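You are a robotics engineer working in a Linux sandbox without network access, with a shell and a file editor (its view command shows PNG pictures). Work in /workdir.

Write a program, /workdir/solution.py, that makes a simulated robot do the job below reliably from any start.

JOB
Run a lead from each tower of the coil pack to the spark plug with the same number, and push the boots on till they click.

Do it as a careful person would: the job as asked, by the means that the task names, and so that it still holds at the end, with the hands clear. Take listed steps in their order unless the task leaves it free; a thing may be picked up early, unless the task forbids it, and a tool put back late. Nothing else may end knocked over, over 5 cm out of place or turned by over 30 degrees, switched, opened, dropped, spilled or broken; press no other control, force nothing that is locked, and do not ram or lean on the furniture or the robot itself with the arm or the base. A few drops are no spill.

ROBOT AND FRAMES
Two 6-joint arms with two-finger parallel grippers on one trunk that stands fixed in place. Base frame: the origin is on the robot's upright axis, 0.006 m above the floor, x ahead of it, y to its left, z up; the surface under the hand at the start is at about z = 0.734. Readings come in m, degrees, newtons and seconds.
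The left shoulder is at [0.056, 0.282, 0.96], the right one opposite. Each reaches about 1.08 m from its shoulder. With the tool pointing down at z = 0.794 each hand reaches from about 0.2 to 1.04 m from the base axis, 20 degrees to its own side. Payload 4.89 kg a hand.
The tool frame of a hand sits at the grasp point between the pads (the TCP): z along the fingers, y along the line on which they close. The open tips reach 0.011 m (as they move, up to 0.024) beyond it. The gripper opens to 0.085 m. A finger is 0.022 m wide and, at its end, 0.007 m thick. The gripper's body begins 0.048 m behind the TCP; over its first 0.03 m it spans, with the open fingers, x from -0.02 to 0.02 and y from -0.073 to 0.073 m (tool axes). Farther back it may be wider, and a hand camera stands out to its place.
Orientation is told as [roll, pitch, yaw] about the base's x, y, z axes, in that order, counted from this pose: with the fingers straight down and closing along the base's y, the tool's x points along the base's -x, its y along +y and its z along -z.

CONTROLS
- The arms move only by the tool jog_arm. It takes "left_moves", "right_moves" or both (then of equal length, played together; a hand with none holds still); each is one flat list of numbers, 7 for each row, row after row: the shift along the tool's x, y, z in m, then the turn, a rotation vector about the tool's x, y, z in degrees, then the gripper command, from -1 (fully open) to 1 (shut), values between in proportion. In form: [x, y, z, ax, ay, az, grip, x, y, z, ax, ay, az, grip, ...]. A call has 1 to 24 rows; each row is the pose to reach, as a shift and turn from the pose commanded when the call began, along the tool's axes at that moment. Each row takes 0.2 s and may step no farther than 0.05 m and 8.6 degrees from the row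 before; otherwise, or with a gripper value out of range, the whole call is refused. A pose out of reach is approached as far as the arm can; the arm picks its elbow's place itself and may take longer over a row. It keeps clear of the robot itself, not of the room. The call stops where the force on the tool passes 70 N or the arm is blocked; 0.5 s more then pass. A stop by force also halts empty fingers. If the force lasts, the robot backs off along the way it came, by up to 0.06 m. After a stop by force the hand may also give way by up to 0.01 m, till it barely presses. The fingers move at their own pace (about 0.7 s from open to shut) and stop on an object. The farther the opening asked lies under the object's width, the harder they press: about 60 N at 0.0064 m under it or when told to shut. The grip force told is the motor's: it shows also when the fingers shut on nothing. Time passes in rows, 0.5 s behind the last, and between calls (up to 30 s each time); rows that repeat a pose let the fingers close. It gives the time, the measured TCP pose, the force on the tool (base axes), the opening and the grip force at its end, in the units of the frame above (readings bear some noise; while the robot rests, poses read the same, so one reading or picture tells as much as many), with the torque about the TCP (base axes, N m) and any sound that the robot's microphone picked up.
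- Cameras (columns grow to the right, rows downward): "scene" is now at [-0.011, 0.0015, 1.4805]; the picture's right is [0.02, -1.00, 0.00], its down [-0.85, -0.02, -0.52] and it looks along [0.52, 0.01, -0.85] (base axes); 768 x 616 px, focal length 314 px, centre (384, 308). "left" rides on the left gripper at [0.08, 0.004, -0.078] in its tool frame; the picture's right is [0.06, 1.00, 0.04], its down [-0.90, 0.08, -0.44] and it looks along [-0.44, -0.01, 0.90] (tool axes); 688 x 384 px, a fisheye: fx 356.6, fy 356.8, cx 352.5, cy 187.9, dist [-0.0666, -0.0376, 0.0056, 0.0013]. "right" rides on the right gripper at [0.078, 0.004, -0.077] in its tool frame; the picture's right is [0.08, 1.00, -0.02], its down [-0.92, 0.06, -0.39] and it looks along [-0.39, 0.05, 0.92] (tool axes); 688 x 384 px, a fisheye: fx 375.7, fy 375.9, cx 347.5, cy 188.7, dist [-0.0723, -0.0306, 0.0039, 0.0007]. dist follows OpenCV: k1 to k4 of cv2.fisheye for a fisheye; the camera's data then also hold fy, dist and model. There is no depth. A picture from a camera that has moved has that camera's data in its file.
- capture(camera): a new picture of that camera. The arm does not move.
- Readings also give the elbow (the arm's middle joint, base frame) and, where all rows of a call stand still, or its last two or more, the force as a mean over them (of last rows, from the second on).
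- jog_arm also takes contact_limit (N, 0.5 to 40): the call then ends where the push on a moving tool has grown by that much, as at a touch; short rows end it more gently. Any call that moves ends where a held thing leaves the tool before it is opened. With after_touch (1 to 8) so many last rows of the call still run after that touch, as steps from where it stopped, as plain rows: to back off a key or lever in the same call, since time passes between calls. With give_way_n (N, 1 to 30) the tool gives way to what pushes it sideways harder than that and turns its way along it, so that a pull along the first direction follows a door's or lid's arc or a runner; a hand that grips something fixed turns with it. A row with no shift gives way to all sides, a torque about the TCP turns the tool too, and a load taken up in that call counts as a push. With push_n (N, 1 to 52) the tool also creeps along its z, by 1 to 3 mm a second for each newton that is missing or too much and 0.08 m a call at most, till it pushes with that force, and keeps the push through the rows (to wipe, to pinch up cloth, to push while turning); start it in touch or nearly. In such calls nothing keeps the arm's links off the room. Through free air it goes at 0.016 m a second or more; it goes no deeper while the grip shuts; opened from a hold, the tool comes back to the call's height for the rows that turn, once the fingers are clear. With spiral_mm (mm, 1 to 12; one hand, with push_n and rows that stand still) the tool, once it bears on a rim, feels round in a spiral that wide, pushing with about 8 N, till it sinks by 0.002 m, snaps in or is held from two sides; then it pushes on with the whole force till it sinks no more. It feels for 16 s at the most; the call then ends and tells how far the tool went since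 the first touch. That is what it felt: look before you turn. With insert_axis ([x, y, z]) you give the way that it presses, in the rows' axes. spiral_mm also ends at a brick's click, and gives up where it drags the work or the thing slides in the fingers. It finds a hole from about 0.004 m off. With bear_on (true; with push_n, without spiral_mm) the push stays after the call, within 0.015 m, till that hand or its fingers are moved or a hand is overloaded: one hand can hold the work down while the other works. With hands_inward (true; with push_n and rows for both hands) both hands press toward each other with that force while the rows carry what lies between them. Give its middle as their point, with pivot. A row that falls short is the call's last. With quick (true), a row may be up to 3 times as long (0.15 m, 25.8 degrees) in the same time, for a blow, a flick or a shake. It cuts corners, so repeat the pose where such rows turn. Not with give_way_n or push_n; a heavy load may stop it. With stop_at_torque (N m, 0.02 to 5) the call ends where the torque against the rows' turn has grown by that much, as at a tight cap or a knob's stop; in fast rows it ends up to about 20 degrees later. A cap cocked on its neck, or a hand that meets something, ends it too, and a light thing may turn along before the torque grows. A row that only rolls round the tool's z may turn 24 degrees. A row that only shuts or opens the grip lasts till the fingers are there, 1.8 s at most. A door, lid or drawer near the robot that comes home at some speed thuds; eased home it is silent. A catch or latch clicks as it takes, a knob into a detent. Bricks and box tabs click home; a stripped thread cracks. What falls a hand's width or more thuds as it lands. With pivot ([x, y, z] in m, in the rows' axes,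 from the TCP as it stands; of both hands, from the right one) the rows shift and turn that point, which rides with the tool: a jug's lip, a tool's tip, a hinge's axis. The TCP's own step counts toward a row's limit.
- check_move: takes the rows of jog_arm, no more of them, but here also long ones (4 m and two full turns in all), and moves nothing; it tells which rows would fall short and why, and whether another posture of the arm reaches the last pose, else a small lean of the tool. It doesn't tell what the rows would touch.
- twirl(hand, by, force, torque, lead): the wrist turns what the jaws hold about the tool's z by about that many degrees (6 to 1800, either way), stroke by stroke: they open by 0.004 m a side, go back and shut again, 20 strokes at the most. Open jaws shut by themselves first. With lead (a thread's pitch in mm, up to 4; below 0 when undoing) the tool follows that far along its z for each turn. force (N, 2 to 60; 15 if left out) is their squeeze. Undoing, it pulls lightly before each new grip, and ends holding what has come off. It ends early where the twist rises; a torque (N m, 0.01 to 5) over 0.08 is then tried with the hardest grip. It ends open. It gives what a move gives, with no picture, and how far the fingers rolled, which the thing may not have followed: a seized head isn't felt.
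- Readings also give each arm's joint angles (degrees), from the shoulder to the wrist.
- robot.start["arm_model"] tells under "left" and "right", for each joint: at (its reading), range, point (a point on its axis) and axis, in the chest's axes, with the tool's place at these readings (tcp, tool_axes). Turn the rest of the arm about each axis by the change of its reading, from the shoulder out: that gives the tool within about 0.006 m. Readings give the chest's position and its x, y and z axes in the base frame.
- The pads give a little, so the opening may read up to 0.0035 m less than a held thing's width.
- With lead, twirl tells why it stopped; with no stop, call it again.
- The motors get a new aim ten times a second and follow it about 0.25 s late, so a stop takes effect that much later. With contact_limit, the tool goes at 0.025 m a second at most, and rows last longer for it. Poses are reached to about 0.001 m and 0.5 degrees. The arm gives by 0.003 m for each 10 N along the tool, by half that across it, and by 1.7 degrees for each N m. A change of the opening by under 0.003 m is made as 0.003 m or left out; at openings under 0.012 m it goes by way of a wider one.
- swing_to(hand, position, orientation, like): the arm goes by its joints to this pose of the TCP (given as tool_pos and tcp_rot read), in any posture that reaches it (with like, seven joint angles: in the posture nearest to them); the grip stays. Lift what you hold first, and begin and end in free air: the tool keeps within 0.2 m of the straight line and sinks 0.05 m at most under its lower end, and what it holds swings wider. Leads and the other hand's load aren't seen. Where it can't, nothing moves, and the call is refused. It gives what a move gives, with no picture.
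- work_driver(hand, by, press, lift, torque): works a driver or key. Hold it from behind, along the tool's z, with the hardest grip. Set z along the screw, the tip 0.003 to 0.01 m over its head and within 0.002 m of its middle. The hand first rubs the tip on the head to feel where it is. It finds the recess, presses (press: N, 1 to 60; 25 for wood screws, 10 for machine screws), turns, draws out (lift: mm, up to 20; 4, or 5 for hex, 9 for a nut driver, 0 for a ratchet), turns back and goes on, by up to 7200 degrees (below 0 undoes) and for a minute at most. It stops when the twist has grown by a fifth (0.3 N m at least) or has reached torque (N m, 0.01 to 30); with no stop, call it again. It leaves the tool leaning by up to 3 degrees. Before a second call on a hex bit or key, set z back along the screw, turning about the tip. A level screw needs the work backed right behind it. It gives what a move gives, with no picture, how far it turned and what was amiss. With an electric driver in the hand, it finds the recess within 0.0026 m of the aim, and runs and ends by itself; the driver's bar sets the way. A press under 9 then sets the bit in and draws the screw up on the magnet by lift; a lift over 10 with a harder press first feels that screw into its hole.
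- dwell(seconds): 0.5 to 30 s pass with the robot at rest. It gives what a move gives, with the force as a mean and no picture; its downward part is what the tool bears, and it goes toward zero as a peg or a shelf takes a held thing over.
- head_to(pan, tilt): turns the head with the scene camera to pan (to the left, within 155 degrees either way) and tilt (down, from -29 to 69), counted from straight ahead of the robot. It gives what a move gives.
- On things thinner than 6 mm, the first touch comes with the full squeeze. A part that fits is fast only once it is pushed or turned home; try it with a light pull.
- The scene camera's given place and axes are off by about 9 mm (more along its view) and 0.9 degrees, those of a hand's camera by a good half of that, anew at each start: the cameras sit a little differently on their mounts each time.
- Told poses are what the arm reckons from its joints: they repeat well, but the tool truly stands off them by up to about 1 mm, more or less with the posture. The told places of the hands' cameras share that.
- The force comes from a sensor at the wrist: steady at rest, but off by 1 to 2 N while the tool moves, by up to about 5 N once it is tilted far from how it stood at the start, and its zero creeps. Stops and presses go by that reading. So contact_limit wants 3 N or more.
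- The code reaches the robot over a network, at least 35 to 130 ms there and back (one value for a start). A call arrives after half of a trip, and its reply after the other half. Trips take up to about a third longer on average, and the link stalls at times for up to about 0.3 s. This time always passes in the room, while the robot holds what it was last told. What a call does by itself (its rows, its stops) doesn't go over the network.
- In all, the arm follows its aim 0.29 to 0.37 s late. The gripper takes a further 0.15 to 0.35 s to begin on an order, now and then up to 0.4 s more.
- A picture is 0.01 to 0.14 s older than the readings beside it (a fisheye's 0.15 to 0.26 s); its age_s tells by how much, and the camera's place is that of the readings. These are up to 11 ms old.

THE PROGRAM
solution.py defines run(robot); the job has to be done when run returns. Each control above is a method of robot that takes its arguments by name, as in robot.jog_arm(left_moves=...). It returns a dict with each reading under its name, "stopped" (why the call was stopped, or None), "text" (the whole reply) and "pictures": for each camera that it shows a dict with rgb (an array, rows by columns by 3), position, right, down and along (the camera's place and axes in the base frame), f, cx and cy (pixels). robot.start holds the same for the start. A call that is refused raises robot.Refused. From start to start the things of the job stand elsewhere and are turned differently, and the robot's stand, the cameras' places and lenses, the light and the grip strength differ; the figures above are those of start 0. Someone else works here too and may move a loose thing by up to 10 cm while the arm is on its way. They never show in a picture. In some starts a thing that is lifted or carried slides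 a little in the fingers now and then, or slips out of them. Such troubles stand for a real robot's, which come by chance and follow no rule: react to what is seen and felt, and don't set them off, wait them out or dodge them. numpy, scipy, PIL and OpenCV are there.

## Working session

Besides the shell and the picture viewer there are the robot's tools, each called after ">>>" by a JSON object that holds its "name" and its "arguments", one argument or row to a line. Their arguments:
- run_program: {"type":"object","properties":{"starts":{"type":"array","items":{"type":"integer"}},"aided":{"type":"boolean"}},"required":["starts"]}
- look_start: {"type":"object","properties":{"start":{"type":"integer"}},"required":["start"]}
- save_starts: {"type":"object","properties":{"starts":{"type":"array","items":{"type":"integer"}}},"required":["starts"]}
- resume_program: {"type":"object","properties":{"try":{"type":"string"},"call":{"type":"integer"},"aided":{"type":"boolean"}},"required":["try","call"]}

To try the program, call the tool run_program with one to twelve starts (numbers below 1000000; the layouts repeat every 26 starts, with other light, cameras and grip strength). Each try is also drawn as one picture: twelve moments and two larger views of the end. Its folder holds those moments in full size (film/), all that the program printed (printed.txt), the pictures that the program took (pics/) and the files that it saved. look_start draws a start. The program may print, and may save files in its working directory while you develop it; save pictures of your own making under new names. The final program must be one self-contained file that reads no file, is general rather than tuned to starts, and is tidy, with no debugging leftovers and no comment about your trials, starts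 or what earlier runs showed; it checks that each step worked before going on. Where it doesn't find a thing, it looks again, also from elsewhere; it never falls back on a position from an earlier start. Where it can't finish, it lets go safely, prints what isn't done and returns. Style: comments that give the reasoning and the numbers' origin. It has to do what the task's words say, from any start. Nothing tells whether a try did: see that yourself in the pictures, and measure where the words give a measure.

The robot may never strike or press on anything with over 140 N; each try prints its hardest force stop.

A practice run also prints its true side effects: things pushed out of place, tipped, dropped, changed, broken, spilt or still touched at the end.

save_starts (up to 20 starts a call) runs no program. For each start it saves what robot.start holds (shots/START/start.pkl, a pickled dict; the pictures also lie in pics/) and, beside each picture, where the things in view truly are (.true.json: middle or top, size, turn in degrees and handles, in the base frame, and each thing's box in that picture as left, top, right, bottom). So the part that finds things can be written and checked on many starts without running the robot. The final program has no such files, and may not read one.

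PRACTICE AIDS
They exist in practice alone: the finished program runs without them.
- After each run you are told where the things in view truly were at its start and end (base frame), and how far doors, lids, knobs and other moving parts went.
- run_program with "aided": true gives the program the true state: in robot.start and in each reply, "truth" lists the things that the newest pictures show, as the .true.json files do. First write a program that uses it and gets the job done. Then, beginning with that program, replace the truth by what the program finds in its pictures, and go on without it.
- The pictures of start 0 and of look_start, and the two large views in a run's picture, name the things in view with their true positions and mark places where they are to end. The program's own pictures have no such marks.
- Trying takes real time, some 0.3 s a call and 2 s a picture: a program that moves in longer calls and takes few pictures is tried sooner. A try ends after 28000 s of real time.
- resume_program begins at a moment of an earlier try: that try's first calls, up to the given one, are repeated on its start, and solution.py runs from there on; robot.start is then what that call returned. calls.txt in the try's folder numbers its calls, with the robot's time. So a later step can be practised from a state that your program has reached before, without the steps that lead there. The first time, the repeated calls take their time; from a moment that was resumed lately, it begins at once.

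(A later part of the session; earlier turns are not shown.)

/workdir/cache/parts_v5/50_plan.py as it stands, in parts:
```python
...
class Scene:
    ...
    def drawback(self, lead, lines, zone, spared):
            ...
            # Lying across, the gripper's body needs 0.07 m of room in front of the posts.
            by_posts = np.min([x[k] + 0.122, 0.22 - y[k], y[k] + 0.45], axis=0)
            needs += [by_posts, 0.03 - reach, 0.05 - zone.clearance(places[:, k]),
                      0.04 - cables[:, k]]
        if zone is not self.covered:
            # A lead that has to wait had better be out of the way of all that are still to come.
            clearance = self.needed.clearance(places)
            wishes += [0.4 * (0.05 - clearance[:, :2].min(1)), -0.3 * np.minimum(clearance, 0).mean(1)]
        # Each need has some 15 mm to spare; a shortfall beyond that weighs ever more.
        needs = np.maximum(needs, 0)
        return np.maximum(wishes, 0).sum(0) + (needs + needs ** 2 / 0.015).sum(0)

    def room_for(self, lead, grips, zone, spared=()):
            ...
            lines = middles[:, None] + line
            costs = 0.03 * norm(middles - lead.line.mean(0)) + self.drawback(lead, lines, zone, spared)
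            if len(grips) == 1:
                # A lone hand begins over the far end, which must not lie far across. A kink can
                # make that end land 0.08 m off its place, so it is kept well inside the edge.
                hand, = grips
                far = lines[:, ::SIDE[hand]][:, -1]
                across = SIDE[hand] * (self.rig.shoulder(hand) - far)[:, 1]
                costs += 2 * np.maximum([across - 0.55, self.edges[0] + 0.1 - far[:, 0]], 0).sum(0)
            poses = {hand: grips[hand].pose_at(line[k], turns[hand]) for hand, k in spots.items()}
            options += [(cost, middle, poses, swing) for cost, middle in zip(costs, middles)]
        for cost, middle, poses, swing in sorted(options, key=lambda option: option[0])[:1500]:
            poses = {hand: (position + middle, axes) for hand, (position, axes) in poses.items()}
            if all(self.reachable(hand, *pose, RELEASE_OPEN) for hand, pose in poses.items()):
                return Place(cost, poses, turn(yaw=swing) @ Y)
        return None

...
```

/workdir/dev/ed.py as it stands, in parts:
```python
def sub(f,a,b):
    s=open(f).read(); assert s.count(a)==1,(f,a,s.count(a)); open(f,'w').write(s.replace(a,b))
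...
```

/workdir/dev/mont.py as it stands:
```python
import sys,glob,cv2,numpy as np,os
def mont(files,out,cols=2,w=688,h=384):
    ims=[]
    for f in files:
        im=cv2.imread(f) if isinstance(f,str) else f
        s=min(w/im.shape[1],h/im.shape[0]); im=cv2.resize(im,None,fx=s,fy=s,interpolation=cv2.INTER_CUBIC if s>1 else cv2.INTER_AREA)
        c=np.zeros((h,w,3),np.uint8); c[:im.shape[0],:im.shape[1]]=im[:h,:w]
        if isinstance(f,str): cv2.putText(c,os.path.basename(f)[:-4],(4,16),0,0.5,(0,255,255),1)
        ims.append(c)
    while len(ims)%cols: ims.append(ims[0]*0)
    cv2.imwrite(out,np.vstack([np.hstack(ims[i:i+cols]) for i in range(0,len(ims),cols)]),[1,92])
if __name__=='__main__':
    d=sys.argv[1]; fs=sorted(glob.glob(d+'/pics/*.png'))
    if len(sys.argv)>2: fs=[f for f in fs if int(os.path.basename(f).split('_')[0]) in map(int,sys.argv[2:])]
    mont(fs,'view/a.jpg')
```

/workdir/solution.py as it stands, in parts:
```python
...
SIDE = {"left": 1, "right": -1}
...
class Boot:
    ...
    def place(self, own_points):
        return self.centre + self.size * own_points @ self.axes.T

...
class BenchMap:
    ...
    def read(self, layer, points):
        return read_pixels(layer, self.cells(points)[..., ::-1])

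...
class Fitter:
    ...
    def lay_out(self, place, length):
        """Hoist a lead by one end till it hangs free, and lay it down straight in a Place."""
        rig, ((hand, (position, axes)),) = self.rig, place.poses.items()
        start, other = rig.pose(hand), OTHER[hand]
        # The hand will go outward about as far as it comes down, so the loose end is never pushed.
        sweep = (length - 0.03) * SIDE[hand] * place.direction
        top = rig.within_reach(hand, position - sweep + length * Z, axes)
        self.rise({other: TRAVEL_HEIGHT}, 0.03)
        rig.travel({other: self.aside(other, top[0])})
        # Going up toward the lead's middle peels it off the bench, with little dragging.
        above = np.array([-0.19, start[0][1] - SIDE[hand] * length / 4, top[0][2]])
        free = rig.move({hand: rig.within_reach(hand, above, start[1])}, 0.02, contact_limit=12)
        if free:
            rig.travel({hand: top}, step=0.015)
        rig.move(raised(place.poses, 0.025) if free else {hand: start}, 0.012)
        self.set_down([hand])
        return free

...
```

```bash
cd /workdir && cat parts/45_leads.py; cat dev/tail.py dev/resume.py dev/x.py dev/ed.py dev/tiny.sh dev/short.sh dev/build.sh; ls; ls tries 2>/dev/null | tail -20
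```

```text
class Lead:
    """A cable's course (points 5 mm apart) from left to right, and its boots (None if unseen)."""

    def __init__(self, course, boots):
        order = 1 if course[0, 1] > course[-1, 1] else -1
        run = np.r_[0, np.cumsum(norm(np.diff(course[::order, :2], axis=0)))]
        marks = np.linspace(0, run[-1], int(run[-1] / 0.005) + 2)
        self.course = np.column_stack([np.interp(marks, run, c) for c in course[::order].T])
        self.length = run[-1]       # as traced; the true one is the nearer of the two made
        self.true_length = min(CABLE_LENGTHS, key=lambda made: abs(made - self.length))
        self.boots = dict(zip(HANDS, boots[::order]))
        # The centres of the left and the right boot; an unseen one continues the cable.
        self.ends = np.array([
            boot.centre if boot else course[0] + BOOT_HALF * unit(course[0] - course[:8][-1])
            for boot, course in zip(self.boots.values(), (self.course, self.course[::-1]))])
        left, right = (np.linspace(tail, 2 * end - tail, 11)[1:]
                       for end, tail in zip(self.ends, self.course[[0, -1]]))
        self.line = np.vstack([left[::-1], self.course, right])     # from mouth to mouth
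        self.age = 0        # for how many rounds it has lain like this

    def whole(self):
        """The lead itself, or if one end is out of sight, the longest that it might be."""
        hidden = [end for end, boot in zip((0, -1), self.boots.values()) if boot is None]
        if len(hidden) != 1 or self.length > CABLE_LENGTHS[1]:
            return self
        course = self.course[::1 if hidden[0] else -1]
        beyond = course[-1] + (CABLE_LENGTHS[1] - self.length) * unit(course[-1] - course[0])
        return Lead(np.vstack([course, beyond]), (*filter(None, self.boots.values()), None))

    def shares_a_boot_with(self, other):
        return any(a and b and norm(a.centre - b.centre) < 0.01
                   for a in self.boots.values() for b in other.boots.values())

    def lies_under(self, other):
        """Whether the other lead lies on this one anywhere.

        Where they meet, the upper one is higher, but by hardly more than the map's noise. So it
        counts for as much as a cable's thickness which of them was laid down later.
        """
        gap, nearest = cKDTree(other.line[:, :2]).query(self.line[:, :2])
        offset = other.line[nearest] - self.line
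        side = np.cross(unit(np.gradient(self.line, axis=0)), offset)[:, 2]
        for run in ndimage.find_objects(ndimage.label(gap < 0.035)[0]):
            apart = np.abs(side[run]) > 0.008
            higher = offset[run][apart, 2].sum() / max(apart.sum(), 1) \
                + 2 * CABLE_RADIUS * np.sign(self.age - other.age)
            crosses = side[run].min() < -0.004 and side[run].max() > 0.004
            if gap[run].min() < 0.008 and higher > (0 if crosses else 0.001):
                return True
        return False

    def misfit(self, covered, bench):
        """How unlike a real lead this is: by its length, by gaps in the cable, and by kinks."""
        gap = 0.005 * np.sum(bench.read(covered, self.course) < 0.3)
        stretch = abs(self.length - self.true_length)
        ways = [-boot.axis for boot in [self.boots["left"]] if boot]
        ways += list(np.diff(self.course[::4], axis=0))
        ways += [boot.axis for boot in [self.boots["right"]] if boot]
        bends = wrap(np.diff([heading(way) for way in ways]))
        self.info = (round(self.length, 3), round(gap, 3), round(np.sum((bends / 40) ** 2), 1))
        return 2 * np.log1p((stretch / 0.008) ** 2) + stretch / 0.04 + gap / 0.01 \
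            + np.sum((bends / 40) ** 2)


class Tracer:
    """Follows cables through the map as cheapest paths."""

    def __init__(self, bench, boots):
        self.bench = bench
        # A cable may run on unseen under a boot or under the engine.
        self.covered = np.maximum(cv2.GaussianBlur(bench.cable, (0, 0), 1.0),
                                  np.float32(0.35) * (bench.grid[..., 0] > 0))
        for boot in boots:
            self.covered = np.maximum(self.covered,
                                      np.float32(0.35) * boot.covers(bench.grid + boot.centre * Z))
        near = ndimage.distance_transform_edt(bench.cable < 0.5) * bench.CELL < 0.035
        self.points = bench.grid[near]
        self.on_cable = bench.cable[near] > 0.5
        self.tree = cKDTree(self.points)
        toll = 1 + 12 * (1 - self.covered[near]) ** 2
        a, b = self.tree.query_pairs(2.3 * bench.CELL, output_type="ndarray").T
        self.graph = sparse.csr_matrix((norm(self.points[a] - self.points[b]) * (toll[a] + toll[b]),
                                        (a, b)), shape=(len(toll),) * 2)

    def _paths_from(self, point):
        return dijkstra(self.graph, directed=False, indices=self.tree.query(point * (1, 1, 0))[1],
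                        return_predecessors=True)

    def course(self, start, end):
        before = self._paths_from(start)[1]
        nodes = [self.tree.query(end * (1, 1, 0))[1]]
        while before[nodes[-1]] >= 0:
            nodes.append(before[nodes[-1]])
        course = np.vstack([start, self.points[nodes[::-1]], end])
        heights = self.bench.read(self.bench.height * (self.bench.cable > 0.3), course)
        course[:, 2] = np.maximum(ndimage.median_filter(heights, 9), CABLE_RADIUS)
        return ndimage.gaussian_filter1d(course, 1.5, axis=0, mode="nearest")

    def stray(self, leads):
        """Which nodes, on the bench before the engine, lie on cable of none of these leads."""
        known = np.vstack([lead.course for lead in leads] + [X]) * (1, 1, 0)
        return self.on_cable & (cKDTree(known).query(self.points)[0] > 0.015) \
            & (np.abs(self.points[:, 0] + 0.15) < 0.165) & (self.points[:, 1] < 0.4)

    def farthest(self, start, among):
        """The far end of the cable that begins here; each gap on the way counts against a node."""
        gain = norm(self.points - start) - self._paths_from(start)[0] / 8
        return self.points[np.argmax(np.where(among, gain, gain - 1))]


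def find_leads(bench, boots, finished, barred):
    """Pair the boots up into leads, so that all of them together fit the map best.

    `finished` holds pairs of boots that are known to be joined. `barred(a, b)` tells whether a
    pull has shown two boots not to be. Returns the finished leads and the others.
    """
    tracer = Tracer(bench, boots + [boot for pair in finished for boot in pair])
    fitted = [Lead(tracer.course(a.tail, b.tail), (a, b)) for a, b in finished]
    options = {}
    for a, b in itertools.combinations(boots, 2):
        if not barred(a, b):
            lead = Lead(tracer.course(a.tail, b.tail), (a, b))
            options[a, b] = (lead.misfit(tracer.covered, bench), lead)

    @functools.cache
    def best(rest):
        if not rest:
            return 0.0, []
        cost, leads = best(rest[1:])
        choices = [(cost + 10, leads)]      # the price of leaving a boot unpaired
        for other in rest[1:]:
            if (rest[0], other) in options:
                own_cost, lead = options[rest[0], other]
                cost, leads = best(tuple(boot for boot in rest[1:] if boot is not other))
                choices.append((cost + own_cost, leads + [lead]))
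        return min(choices, key=lambda choice: choice[0])

    leads = list(best(tuple(boots))[1])
    # Where a boot is hidden under the engine, its cable is followed as far as it shows.
    single = [boot for boot in boots if not any(boot in lead.boots.values() for lead in leads)]
    for boot in single + [None]:
        stray = tracer.stray(fitted + leads)
        if stray.sum() > 100 and len(fitted + leads) < 4:
            inmost = tracer.points[stray][np.argsort(tracer.points[stray, 1])[stray.sum() // 2]]
            start = boot.tail if boot else tracer.farthest(inmost, stray)
            lead = Lead(tracer.course(start, tracer.farthest(start, stray)), (boot, None))
            if lead.length > (0.05 if boot else 0.1):
                leads.append(lead)
    return fitted, leads




# ======================= development only =======================
import pickle, time, resource
np.set_printoptions(precision=4, suppress=True, linewidth=200, legacy="1.25")
def log(*a): print("  .", *a)
def _instrument():
    T0=time.time(); N=[0]; S={}
    jog=Rig.jog
    def jog2(self,rows,**o):
        r=jog(self,rows,**o)
        ex=[l for l in self.reply['text'].split('\n') if not l.startswith(('left','right','chest','head','time','stops so'))]
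        if self.reply['stopped'] or ex: log('REPLY',self.reply['time_s'],str(self.reply['stopped'])[:110],[e[:150] for e in ex if not e.startswith('stopped')],[(h,self.pose(h)[0],self.force(h).round(1),self.width(h)) for h in rows])
        return r
    Rig.jog=jog2
    move=Rig.move
    def move2(self,goals,*a,**o):
        r=move(self,goals,*a,**o)
        if not r: log('MOVE FAILED',self.reply['time_s'],[(h,g[0],self._way_to(h,g).round(3)) for h,g in goals.items()])
        return r
    Rig.move=move2
    init=BenchMap.__init__
    def init2(self,cameras,clear): init(self,cameras,clear); S['bench']=self
    BenchMap.__init__=init2
    lih=Fitter.look_in_hand; H=[]
    rp=Rig.raw_picture
    def rp2(self,name):
        o=self.robot.capture(camera=name); S['raw']=Camera(name,o['pictures'][name]); S['truth']=o.get('truth'); return S['raw']
    Rig.raw_picture=rp2
    def lih2(self,hand):
        g=self.held.get(hand); r=lih(self,hand); p,R=self.rig.pose(hand); t=None
        if S['truth']:
            t=[(((np.array(x['centre'])-self.rig.origin)@self.rig.axes)-p)@R for x in S['truth'] if x['name']=='lead boot']
            t=min(t,key=norm) if t else None; log('   true',t)
        H.append(dict(cam=r.__dict__,guess=g and (g.centre,g.axis,g.size),width=self.rig.width(hand),true=t,time=self.rig.reply['time_s']))
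        pickle.dump(H,open('hand.pkl','wb')); return r
    Fitter.look_in_hand=lih2
    survey=Fitter.survey
    def survey2(self,*a,**k):
        sc=survey(self,*a,**k); M=S.pop('bench'); n=N[0]; N[0]+=1
        print('=== survey',n,'robot',round(self.rig.reply['time_s']),'real',round(time.time()-T0),'MB',resource.getrusage(0).ru_maxrss//1024)
        for l in sc.fitted+sc.loose: log('F' if l in sc.fitted else 'L',round(l.length,3),getattr(l,'info',''),[(b.centre.round(3),round(heading(b.axis))) if b else None for b in l.boots.values()])
        im=np.dstack([-M.grey[4],M.cable*np.clip(M.height/.04,0,1),M.cable]); im=np.ascontiguousarray(np.clip(im*255,0,255).astype(np.uint8))
        for k,l in enumerate(sc.fitted+sc.loose):
            col=[(255,255,255),(0,255,0),(255,255,0),(255,128,255)][k%4]
            cv2.polylines(im,[(M.cells(l.course)[:,::-1]*8).astype(np.int32)],False,col,1,shift=3)
            for b in l.boots.values():
                if b: cv2.polylines(im,[cv2.convexHull((M.cells(b.place(b.RIMS))[:,::-1]*8).astype(np.int32))],True,col,1,shift=3)
        cv2.imwrite(f'map{n:02d}.png',im[250:20:-1,::-1])
        pickle.dump(dict(cams=[c.__dict__ for c in M.cameras],clear=M.clear,origin=self.rig.origin,axes=self.rig.axes,mount=self.rig.mount_error,state={k:v for k,v in self.__dict__.items() if k in('posts','edges','tried','fast','misses','strangers')}),open(f'survey{n:02d}.pkl','wb'))
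        return sc
    Fitter.survey=survey2
_instrument()

_run=run
def run(robot):
    pickle.dump(robot.start,open('start.pkl','wb'))
    try: _run(robot)
    finally: print(' '*2500+'.')

def resumed(robot,run_name,n):
    """Fitter as it was after survey n of an earlier try."""
    import glob
    now=robot.start; s=int(run_name.split('start')[1])
    p=f'/workdir/runs/{run_name}/start.pkl'
    start=pickle.load(open(p,'rb')) if glob.glob(p) else pickle.load(open(sorted(glob.glob(f'/workdir/runs/0[01]?_start{s}/data.pkl'))[-1],'rb'))['start']
    class Proxy:
        def __getattr__(self,k): return start if k=='start' else getattr(robot,k)
    F=Fitter(Proxy()); D=pickle.load(open(f'/workdir/runs/{run_name}/survey{n:02d}.pkl','rb'))
    F.rig.reply=now; F.rig.origin,F.rig.axes,F.rig.mount_error=D['origin'],D['axes'],D['mount']; F.__dict__.update(D['state'])
    return F
def run(robot):
    F=resumed(robot,'028_start55',6); rig=F.rig; rig.opening={'left':0.0,'right':FULL_OPEN}
    jog=Rig.jog; n=[0]
    def jog2(self,rows,**o):
        r=jog(self,rows,**o); c=robot.capture(camera='scene'); n[0]+=1
        cv2.imwrite(f'my{n[0]:02d}.png',np.asarray(c['pictures']['scene']['rgb'])[...,::-1])
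        print(n[0],round(rig.reply['time_s'],1),rig.pose('left')[0].round(3),[((np.array(x['centre'])-rig.origin)@rig.axes).round(3).tolist() for x in c['truth'] if x['name']=='lead boot' and abs(((np.array(x['centre'])-rig.origin)@rig.axes)[2]-.06)>.003])
        return r
    Rig.jog=jog2
    F.lay_out(Place(0,{'left':(np.array([-.071,.364,.029]),tool_axes(yaw=68))},turn(yaw=-20)@Y),.487)
    print(' '*2500+'.')
def sub(f,a,b):
    s=open(f).read(); assert s.count(a)==1,(f,a,s.count(a)); open(f,'w').write(s.replace(a,b))
def between(f,a,b,new):
    s=open(f).read(); i=s.index(a); j=s.index(b,i) if b else len(s); open(f,'w').write(s[:i]+new+s[j:])
H='parts/10_head.py'; R='parts/20_rig.py'; E='parts/30_engine.py'; LB='parts/35_labels.py'; B='parts/40_boots.py'; L='parts/45_leads.py'; P='parts/50_plan.py'; W='parts/60_work.py'
for r in "$@"; do echo "##### $r"; grep "step \|MISS\|CAUGHT\|seated\|slid\|left the tool\|not on one\|mend\|done\|not fin\|Error\|thud" runs/$r/printed.txt | sed 's/^  \. step \([a-z]*\) \(.\).*/\n\1\2/; s/^  \. seated \(.\)[a-z]* \([0-9-]*\) \([0-9-]*\) \([0-9.-]*\).*/\1\2:\3N\/\4/; s/.*left the tool.*/SLIP/; s/.*REPLY.*thud.*/THUD/; s/^  \. //; s/a boot has slid.*/SLID/' | tr '\n' ' ' | sed 's/  / | /g'; echo; done
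for r in "$@"; do echo "##### $r"; sh dev/brief.sh runs/$r 400 | grep -v " L \|widths\|moves\|ready\|plans\|click heard" | sed "s/=== survey \([0-9]*\) robot \([0-9]*\) real \([0-9]*\) MB \([0-9]*\)/#\1 t\2/; s/'//g; s/ True/ B/g; s/ False/ c/g; s/\([^0-9]\)0\./\1./g; s/ \]/]/g; s/\[ /[/g; s/^ \. //; s/seated \(.\)[a-z]* \([0-9-]* [0-9-]* [0-9.-]*\).*/s\1 \2;/" | tr '\n' ' ' | sed 's/ #/\n#/g' | cut -c1-${W:-330}; echo; done
cd /workdir; cat parts/*.py dev/tail.py > solution.py; python3 -c "import ast;ast.parse(open('solution.py').read())" && python3 -c "exec(open('solution.py').read())"
cache
dev
parts
pics
runs
shots
solution.py
start0
view
```

```bash
cd /workdir && ls runs | tail -5 && cut -c1-260 runs/029*/printed.txt | head -30; cat dev/t10.py dev/t11.py dev/lib.py
```

```text
028_start54
028_start55
028_start59
028_start65
029_start55
1 571.3 [-0.222  0.195  0.026] [[-0.222, 0.194, 0.009], [-0.208, -0.338, 0.009]]
2 590.9 [-0.192  0.085  0.479] [[-0.192, 0.084, 0.462], [-0.212, -0.162, 0.028]]
3 593.4 [-0.191  0.073  0.516] [[-0.19, 0.072, 0.499], [-0.193, -0.074, 0.037]]
4 596.3 [-0.227 -0.065  0.517] [[-0.227, -0.067, 0.499], [-0.265, -0.169, 0.034]]
5 602.0 [-0.157  0.121  0.314] [[-0.158, 0.12, 0.297], [-0.307, -0.226, 0.027]]
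6 607.6 [-0.091  0.309  0.113] [[-0.092, 0.308, 0.096], [-0.415, 0.101, -0.185]]
7 610.1 [-0.071  0.365  0.054] [[-0.071, 0.363, 0.037], [-0.429, 0.107, -0.149]]
8 611.2 [-0.071  0.365  0.054] [[-0.072, 0.364, 0.037], [-0.429, 0.107, -0.148]]
9 612.3 [-0.071  0.365  0.05 ] [[-0.071, 0.363, 0.033], [-0.43, 0.108, -0.148]]
10 615.4 [-0.071  0.364  0.029] [[-0.071, 0.363, 0.012], [-0.435, 0.107, -0.144]]
                                                                                                                                                                                                                                                                    
exec(open('/workdir/dev/lib.py').read())
np.set_printoptions(precision=3,legacy='1.25')
V='-v' in sys.argv
if not V:
    def log(*a): pass
posts={(h,n):np.array([0,y,.06]) for h,ns,ys in (('left',(1,2,3,4),(.12,.04,-.04,-.12)),('right',(1,4,2,3),(-.26,-.3,-.34,-.38))) for n,y in zip(ns,ys)}
ims=[]
def draw(F,sc,txt):
    im=np.zeros((150,430,3),np.uint8); f=lambda p:((np.array([.45,.04])-np.asarray(p)[...,1::-1])*380*8).astype(np.int32)
    g=level_grid(np.arange(-.35,0,.002),np.arange(-.7,.45,.002),0); c=g[np.abs(sc.needed.clearance(g))<.001]; q=f(c)//8; im[q[:,1],q[:,0]]=90
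    cv2.line(im,f([sc.edges[0],.45])//8,f([sc.edges[0],-.7])//8,(90,90,90))
    for l in F:
        col=[(255,255,255),(0,255,0),(255,255,0),(255,128,255)][l.k]
        cv2.polylines(im,[f(l.line)],False,col,1,16,3); cv2.polylines(im,[f(l.line[1:9]),f(l.line[-9:-1])],False,col,5,16,3)
    cv2.putText(im,txt,(2,12),0,.42,(0,255,255)); ims.append(im)
def layout(s):
    rig,cams,L,b=load2(s); d,B=pickle.load(open(f'cache/M{s}.pkl','rb')); M=BenchMap.__new__(BenchMap); M.__dict__=d; B=[Boot(c,a,z*1.06) for c,a,z in B]
    _,F=find_leads(M,B,[],lambda a,b:False); edges=np.percentile(b,1,axis=0)[:2]-.012
    M.cable=M.cable*0
    for k,l in enumerate(F): l.k=k
    return rig,M,F,edges
def lead_from(line):
    return Lead(line[10:-10],[Boot(line[5]*(1,1,0)+.009*Z,line[0]-line[10]),Boot(line[-6]*(1,1,0)+.009*Z,line[-1]-line[-11])])
for s in map(int,[a for a in sys.argv[1:] if a[0]!='-'] if 't10' in sys.argv[0] else []):
    t=time.time(); rig,M,F,edges=layout(s); out=[]; FIT={}
    sc=Scene(rig,posts,edges,np.zeros((0,3)),FIT,F,[]); und=[(a.k,c.k) for a in F for c in F if a is not c and a.lies_under(c)]; draw(F,sc,f'{s} under {und}')
    drawn=False
    for it in range(14):
        sc=Scene(rig,posts,edges,np.zeros((0,3)),FIT,F,[]); st=sc.next_step(False)
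        if st is None: out.append('STUCK' if F else ''); break
        act,l,G,PL=st; P=PL and PL.poses
        for o in F+list(FIT.values()): o.age+=1
        if P is None:
            n=sc.number_for(l); b=sc.bows[n]-.02*Z
            if len(FIT)==2 and not drawn: draw(F+list(FIT.values()),sc,' '.join(o[:2] for o in out)); drawn=True
            FIT[n]=Lead(b,[Boot(posts[h,n]-.0455*X,X) for h in HANDS]); FIT[n].k=l.k
            F=[o for o in F if o is not l]; out.append(f'F{l.k}'+'t'*sc.trapped(l)+'!'*len(sc.riders(l))); continue
        pt={h:P[h][0]+P[h][1]@g.axes.T@(g.point-g.position) for h,g in G.items()}
        if act=='drag':
            (h,g),=G.items(); line=l.line+pt[h]-g.point; line[:,0]+=np.minimum(5*norm(l.line-g.point)**3,.7*(g.point-pt[h])[0])
        elif act=='hoist':
            (h,g),=G.items(); w=l.whole(); k=norm(w.line-g.point).argmin(); d=-PL.direction
            line=pt[h]+np.outer(np.arange(len(w.line))-k,d)*.0049
        else:
            k=[norm(l.line-G[h].point).argmin() for h in HANDS]
            line=pt['left']+np.outer((np.arange(len(l.line))-k[0])/(k[1]-k[0]),pt['right']-pt['left'])
        if V: print('move',[(h,g.point,round(g.yaw),g.tilt,bool(g.boot),pt[h]) for h,g in G.items()])
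        line[:,2]=.0045
        n=lead_from(line); n.k=l.k
        F=[n if o is l else o for o in F]; out.append(act[0]+str(l.k)+'!'*len(sc.riders(l))+''.join('Bc'[not g.boot]+('/' if any(g.tilt) else '') for g in G.values()))
    if not drawn: draw(F,sc,' '.join(out))
    print(s,round(time.time()-t),und,' '.join(out),flush=True)
if ims: mont(ims,'view/b.jpg' if '-b' in sys.argv else 'view/a.jpg',4,430,150)
exec(open('/workdir/dev/lib.py').read())
for a in sys.argv[1:]:
    run,n=a.split(':'); F,sc=scene_of(run,int(n)); t=time.time()
    for l in sc.loose: print('  L',round(l.length,3),l.ends.round(3).tolist(),[bool(b) for b in l.boots.values()],sc.on_the_edge(l))
    step=sc.next_step(False)
    print(a,round(time.time()-t),*([step.action, sc.loose.index(step.lead), [(h[0], g.point.round(3), round(g.yaw), bool(g.boot)) for h, g in step.grips.items()], step.place and [(p.round(3)[:2], round(heading(-a[:, 0])),round(heading(step.place.direction))) for p, a in step.place.poses.values()]] if step else []))
import glob,pickle,os,sys,time
for _f in sorted(glob.glob('/workdir/parts/*.py')): exec(compile(open(_f).read(),_f,'exec'))
sys.path.insert(0,'/workdir/dev')
from mont import mont
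np.set_printoptions(precision=4,suppress=True,linewidth=180)
def log(*a): print("  .",*a)
class Fake:
    def __init__(s,start): s.start=start
def cam_from(d):
    c=Camera.__new__(Camera); c.__dict__.update(d); return c
def data_path(s):
    return sorted(glob.glob(f'/workdir/runs/0[01]?_start{s}/data.pkl'))[-1]
def load(s,recal=False):
    D=pickle.load(open(data_path(s),'rb'))
    rig=Rig(Fake(D['start'])); rig.origin,rig.axes=D['origin'],D['axes']
    raws=[cam_from(d) for d in D['raws']]
    c=f'/workdir/cache/cal{s}.pkl'
    if recal or not os.path.exists(c):
        b=calibrate(rig,raws); pickle.dump((rig.origin,rig.axes,rig.mount_error,b),open(c,'wb'))
    rig.origin,rig.axes,rig.mount_error,b=pickle.load(open(c,'rb'))
    return rig,raws,D['truth'],b
def true_leads(truth,rig=None):
    f=(lambda p:(np.array(p)-rig.origin)@rig.axes) if rig else np.array
    out=[]; B=[f(x['centre']) for x in truth if x['name']=='lead boot']
    for x in truth:
        if x['name']=='plug lead':
            e=[]
            for c in (f(x['corners'][0]),f(x['corners'][2])):
                b=min(B,key=lambda b:abs(np.linalg.norm(b-c)-.026)); e.append((b,unit(b-c)))
            out.append(sorted(e,key=lambda q:-q[0][1]))
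    return out
def load2(s):
    rig,raws,truth,b=load(s); rig.origin,rig.axes,pl,pr=pickle.load(open(f'/workdir/cache/frame{s}.pkl','rb'))
    return rig,[rig.corrected(r) for r in raws],true_leads(truth,rig),(b-rig.origin)@rig.axes
def survey_of(run,n):
    D=pickle.load(open(f'/workdir/runs/{run}/survey{n:02d}.pkl','rb')); D['cams']=[cam_from(c) for c in D['cams']]; return D

def scene_of(run,n):
    """(Fitter, Scene) of a survey, cached."""
    D=survey_of(run,n); s=int(run.split('start')[1]); p=f'/workdir/runs/{run}/start.pkl'
    start=pickle.load(open(p,'rb')) if os.path.exists(p) else pickle.load(open(data_path(s),'rb'))['start']
    F=Fitter(Fake(start)); F.rig.origin,F.rig.axes,F.rig.mount_error=D['origin'],D['axes'],D['mount']; F.__dict__.update(D['state'])
    c=f'/workdir/cache/S_{run}_{n}.pkl'
    if not os.path.exists(c):
        F.rig.corrected=lambda c:c; keep={}; init=Scene.__init__
        def grab(self,rig,posts,edges,bench,fitted,loose,*a,**k): keep.update(cable=bench,nums=list(fitted),leads=[[(l.course,[b and (b.centre,b.axis,b.size) for b in l.boots.values()]) for l in q] for q in (fitted.values(),loose)])
        Scene.__init__=grab
        try: F.survey(D['cams'])
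        finally: Scene.__init__=init
        keep['on']={k:(b.centre,b.axis) for k,b in F.on_posts.items()}; pickle.dump(keep,open(c,'wb'))
    K=pickle.load(open(c,'rb')); F.on_posts={k:Boot(*b) for k,b in K['on'].items()}
    class M:
        cable_points=staticmethod(lambda:K['cable'])
    fitted,loose=([Lead(c,[b and Boot(*b) for b in bs]) for c,bs in q] for q in K['leads'])
    return F,Scene(F.rig,F.posts,F.edges,K['cable'],dict(zip(K['nums'],fitted)),loose,F.misses)
```

```bash
cd /workdir && python3 - <<'E'
exec(open('dev/ed.py').read())
sub(W,'''        # The hand will go outward about as far as it comes down, so the loose end is never pushed.
        sweep = (length - 0.03) * SIDE[hand] * place.direction
''','''        # The springy cable hangs up to 0.11 m inward of the hand. The hand goes outward by the rest
        # of the length as it comes down, so that the loose end is drawn along and never pushed.
        sweep = (length - 0.11) * SIDE[hand] * place.direction
''')
E
cat parts/*.py dev/tail.py dev/resume.py dev/x.py > solution.py
```

```text
(no output)
```

>>> {"name": "resume_program", "arguments": {
  "try": "028_start55",
  "call": 408,
  "aided": true
}}

```text
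start 55: the program ran to its end; ended at 614 s after 20 calls; force stops 0; side effects: wj lead2 a is still touched; picture: runs/030_start55/film.png
truly, at the start (base frame, m): plug lead middle [0.469, -0.094, 0.744]; lead boot middle [0.402, 0.16, 0.748], turned -160.0 degrees; lead boot middle [0.476, -0.357, 0.748], turned -7.0 degrees; plug lead middle [0.493, -0.022, 0.744]; lead boot middle [0.423, 0.235, 0.748], turned -166.0 degrees; lead boot middle [0.562, -0.278, 0.748], turned -175.0 degrees; plug lead middle [0.537, -0.1, 0.747]; lead boot middle [0.487, 0.155, 0.748], turned -180.0 degrees; lead boot middle [0.673, -0.319, 0.748], turned 45.0 degrees; plug lead middle [0.712, -0.146, 0.744]; lead boot middle [0.593, -0.004, 0.748], turned 64.0 degrees; lead boot middle [0.797, -0.308, 0.748], turned -174.0 degrees
truly, at the end (base frame, m): plug lead middle [0.581, -0.143, 0.779]; lead boot middle [0.648, 0.049, 0.799], turned 91.0 degrees; lead boot middle [0.728, -0.281, 0.799], turned 126.0 degrees; plug lead middle [0.493, 0.171, 0.744]; lead boot middle [0.53, 0.435, 0.751], turned 158.0 degrees; lead boot middle [0.457, -0.092, 0.748], turned -8.0 degrees; plug lead middle [0.56, -0.005, 0.787]; lead boot middle [0.611, 0.204, 0.799], turned -76.0 degrees; lead boot middle [0.7, -0.165, 0.799], turned -77.0 degrees; plug lead middle [0.6, -0.143, 0.786]; lead boot middle [0.667, -0.029, 0.799], turned -54.0 degrees; lead boot middle [0.709, -0.204, 0.799], turned -80.0 degrees
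                                                                                                                                                                                                                                                                                                                                                                                                                                                                                                                                                                                                                                                                                                                                                                                                                                                                                                                                                                                                                                                                                                                                                                                                                                                                                                                                                                                                                                                                                                                                                                                                                                                                                                                                                                                                                                                                                                                                                                                                                                                                                                                                                                                                                                                                                                                                                                                                                                                                                                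                                                                                                  .
```

```bash
cd /workdir && cut -c1-200 runs/030*/printed.txt | head -12
```

```text
1 571.3 [-0.222  0.195  0.026] [[-0.222, 0.194, 0.009], [-0.208, -0.338, 0.009]]
2 590.9 [-0.193  0.085  0.479] [[-0.192, 0.084, 0.462], [-0.208, -0.151, 0.028]]
3 593.3 [-0.19   0.073  0.516] [[-0.19, 0.071, 0.498], [-0.192, -0.077, 0.041]]
4 595.4 [-0.2    0.01   0.516] [[-0.199, 0.009, 0.499], [-0.257, -0.117, 0.041]]
5 601.2 [-0.138  0.182  0.295] [[-0.138, 0.18, 0.279], [-0.265, -0.141, 0.027]]
6 606.9 [-0.076  0.349  0.073] [[-0.076, 0.348, 0.056], [-0.271, -0.142, 0.009]]
7 608.6 [-0.071  0.364  0.055] [[-0.071, 0.363, 0.038], [-0.265, -0.13, 0.009]]
8 609.7 [-0.071  0.364  0.055] [[-0.071, 0.363, 0.038], [-0.265, -0.13, 0.009]]
9 611.0 [-0.071  0.364  0.049] [[-0.071, 0.363, 0.032], [-0.265, -0.13, 0.009]]
10 613.9 [-0.071  0.364  0.029] [[-0.071, 0.363, 0.012], [-0.266, -0.132, 0.009]]
                                                                                                                                                                                                        
```

```bash
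cd /workdir && python3 - <<'E'
exec(open('dev/ed.py').read())
sub(P,'''                costs += 2 * np.maximum([across - 0.55, self.edges[0] + 0.1 - far[:, 0]], 0).sum(0)
''','''                costs += 2 * np.maximum(across - 0.55, 0) + shortfall(self.edges[0] + 0.1 - far[:, 0])
''')
sub(P,'''        # Each need has some 15 mm to spare; a shortfall beyond that weighs ever more.
        needs = np.maximum(needs, 0)
        return np.maximum(wishes, 0).sum(0) + (needs + needs ** 2 / 0.015).sum(0)
''','''        return np.maximum(wishes, 0).sum(0) + shortfall(needs).sum(0)
''')
sub(P,'''@functools.cache
def hand_points''','''def shortfall(lack):
    """The cost of lacking some room. Each need has some 15 mm to spare; beyond that it soars."""
    lack = np.maximum(lack, 0)
    return lack + lack ** 2 / 0.015


@functools.cache
def hand_points''')
E
python3 dev/t11.py 028_start55:6 2>&1 | cut -c1-250; (python3 dev/t10.py $(seq 0 12) > /tmp/a.txt &  python3 dev/t10.py -b $(seq 13 25) > /tmp/b.txt; wait; cat /tmp/a.txt /tmp/b.txt)
```

```text
  . on post [-0.     -0.12    0.0595] -0.074 0.89
  . on post [0.     0.12   0.0595] -0.073 0.87
  . on post [-0.0008 -0.2997  0.0594] -0.074 0.87
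  . on post [-0.0007 -0.2595  0.0594] -0.074 0.87
  . on post [-0.     -0.04    0.0595] -0.075 0.89
  . on post [-0.001  -0.3799  0.0594] -0.076 0.86
  L 0.488 [[-0.222, 0.195, 0.01], [-0.209, -0.339, 0.009]] [True, True] False
  . plans [(0, 0, False, [], [])]
  . moves [(np.float64(0.283), 0, 'hoist')]
028_start55:6 1 hoist 0 [('l', array([-0.222,  0.195,  0.01 ]), 94, True)] [(array([-0.061,  0.374]), 68, 70)]
0 10 [] c2BB/ c3B/B c0Bc/ F0 c2BB F1t F2 F3 
1 5 [] c1Bc c0Bc F3 F0t F2 F1 
2 1 [(1, 2)] c0B/c F0 F3t F2t F1 
3 1 [(3, 1)] c0BB/ F0 F1t F3 F2 
4 8 [(0, 3)] c2B/B d1B c1B/B F1 F2t F3 F0 
5 4 [(2, 0)] d0c h0c c2Bc F2 F3t F0 c1BB/ F1 
6 13 [(0, 3), (3, 2)] c2BB/ c3c/B/ c0Bc/ F1 F0t F3t F2 
7 3 [(0, 1), (2, 1)] c1Bc F0 F2t F1t F3 
8 2 [(1, 3), (2, 1), (2, 3)] h3B/ c0B/c F0 F3 F1t F2t 
9 6 [(2, 1)] c0B/B d3c/ F3 F1t F2t F0 
10 8 [(2, 0)] d0c c0cB c2B/B F1 F2t F3 F0 
11 4 [(0, 3)] h3B c0Bc F2 F3 c1BB F0t F1 
12 8 [(1, 0), (1, 3)] c0Bc d3c/ c3BB c1cB F1 F0t F3 F2 
13 6 [] c2BB/ c0Bc F1 F2 c3BB F0t F3 
14 3 [] d3c c3c/B F3 F1 F0t F2 
15 2 [] h2B F2 F0t F1 F3 
16 1 [(1, 3)] c0B/B/ F0 F2t F3 F1 
17 10 [(1, 0)] c2B/B d0c c0B/B c1B/B/ F1 F3t F2 F0 
18 8 [] d0B/ h0B F0 F3t F2t F1 
19 18 [(1, 2), (2, 0), (2, 3), (3, 0), (3, 2)] c0Bc h0B h2!B c3B/B c0B/B F0 F2 F3t F1 
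20 5 [(2, 1)] c0Bc h1B F1 c2Bc F0t F2 F3 
21 6 [] c1B/B c0Bc/ F0 F1 c3Bc F3 c2BB/ F2 
22 8 [(2, 0)] c1B/B c0BB c2BB/ F2 F0 F3t F1 
23 5 [(0, 3), (1, 2), (2, 0)] F3 c0BB h2B F0 h2B F2 c1BB/ F1 
24 3 [] c1c/B F0 F3 F1 c2BB/ F2 
25 0 [] F3 F1 F0t F2 
```

```bash
cd /workdir && cat > dev/final.py <<'E'
import glob,re,ast
src=''.join(open(f).read() for f in sorted(glob.glob('/workdir/parts/*.py')))
out=[l for l in src.split('\n') if not re.search(r'(^\s*|: )log\(',l) and '.info = ' not in l]
s='\n'.join(out).rstrip()+'\n'
ast.parse(s); exec(s,{})
open('/workdir/solution.py','w').write(s)
print(len(out),'lines')
for i,l in enumerate(out,1):
    if len(l)>100: print(i,len(l),l)
E
python3 dev/final.py
```

```text
1846 lines
103 101     """Height and place (row, column, between pixels) of a map's maximum; 0 if that is on its rim."""
296 101             if not self.move({hand: self.within_reach(hand, *self._part_way(hand, goal, share), 0.02)
448 101             bare &= (grey > np.median(grey[bare]) - 0.7) & (redness < np.median(redness[bare]) + 0.3)
546 107     inner, outer = np.r_[inner, inner[[0, 2, 3, 5]]], np.r_[outer, (inner + 0.007 * rim * Z)[[0, 2, 3, 5]]]
555 102         score = sum(np.tanh(3 * (c.sample(image, middles + inner) - c.sample(image, middles + outer)))
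676 104         change = least_squares(lambda terms: np.r_[np.arcsinh(offsets(terms) * 2) / 2, terms / freedom],
745 101             cv2.fillConvexPoly(seen, cv2.convexHull(self.cells(shadow)[:, ::-1].astype(np.int32)), 0)
1095 102         """All cable but this lead's, as points on its middle line; a boot counts as three strands."""
1118 103         """How far the hand, from where it is, can draw the lead toward the robot and out of a zone."""
1211 104             cKDTree(np.vstack(points + [X])[:, :2]).query(places[..., :2], distance_upper_bound=0.04)[0]
1228 103             wishes += [0.4 * (0.05 - clearance[:, :2].min(1)), -0.3 * np.minimum(clearance, 0).mean(1)]
1252 103             costs = 0.03 * norm(middles - lead.line.mean(0)) + self.drawback(lead, lines, zone, spared)
1259 102                 costs += 2 * np.maximum(across - 0.55, 0) + shortfall(self.edges[0] + 0.1 - far[:, 0])
1316 103             plans.append((len(first) + (not grips) - goal.line[:, 0].mean(), goal, grips, first, zone))
1392 103             labels, turned, survey = map(self.pictures, (LABEL_VIEWS, CALIBRATION_VIEWS, SURVEY_VIEWS))
1481 101         """Lower the hands till they touch. A stop comes 0.3 s late, so from `near` on they creep."""
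1491 103                       if not (self.holds(hand) if grip.boot else 0.003 < self.rig.width(hand) < 0.009)]
1501 101             goals[hand] = rig.within_reach(hand, *grip.pose(TRAVEL_HEIGHT - grip.position[2]), 0.003)
1517 104         self.come_down(*({hand: grip.pose(lift) for hand, grip in grips.items()} for lift in (0.02, 0)))
1519 105         short = [hand for hand, grip in grips.items() if norm(rig.pose(hand)[0] - grip.position) > 0.003]
1526 104         goals = {hand: drawn_back(*rig.pose(hand), lift) for hand, lift in lifts.items() if lift > 0.01}
1546 101         rig.travel({hand: rig.within_reach(hand, np.array([-0.14, MIDDLE + 0.26 * SIDE[hand], 0.22]),
1573 102         """Lower what the hands hold where they are, but no nearer than 0.04 m to the bench's edge."""
1699 101         # The hands turn toward the engine at a distance from it, and come down just before the tips.
1716 102         return not all(self.draw_back(hand, number, idle[hand]) for hand in HANDS if self.holds(hand))
1724 101         """Push on by a step; returns the push (N). `idle` is the load that the hand bore in the air.
1727 101         hand yields to them by about what the arm gives: 0.2 mm for each N, 1.5 degrees for each N m.
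1737 104         """Slip the boot 12 mm over the post. Its height is least sure, so that is varied if it jams."""
1774 105                 print(f"{POST_NAME[hand]} {number}: click heard; the boot stands a pull of {pull:.0f} N")
1780 103         """Pull the held boot back to a depth, by default clear of the post; False if it won't come."""
1807 101         """Do the one thing that the survey calls for; False if it shows nothing that can be done."""
```

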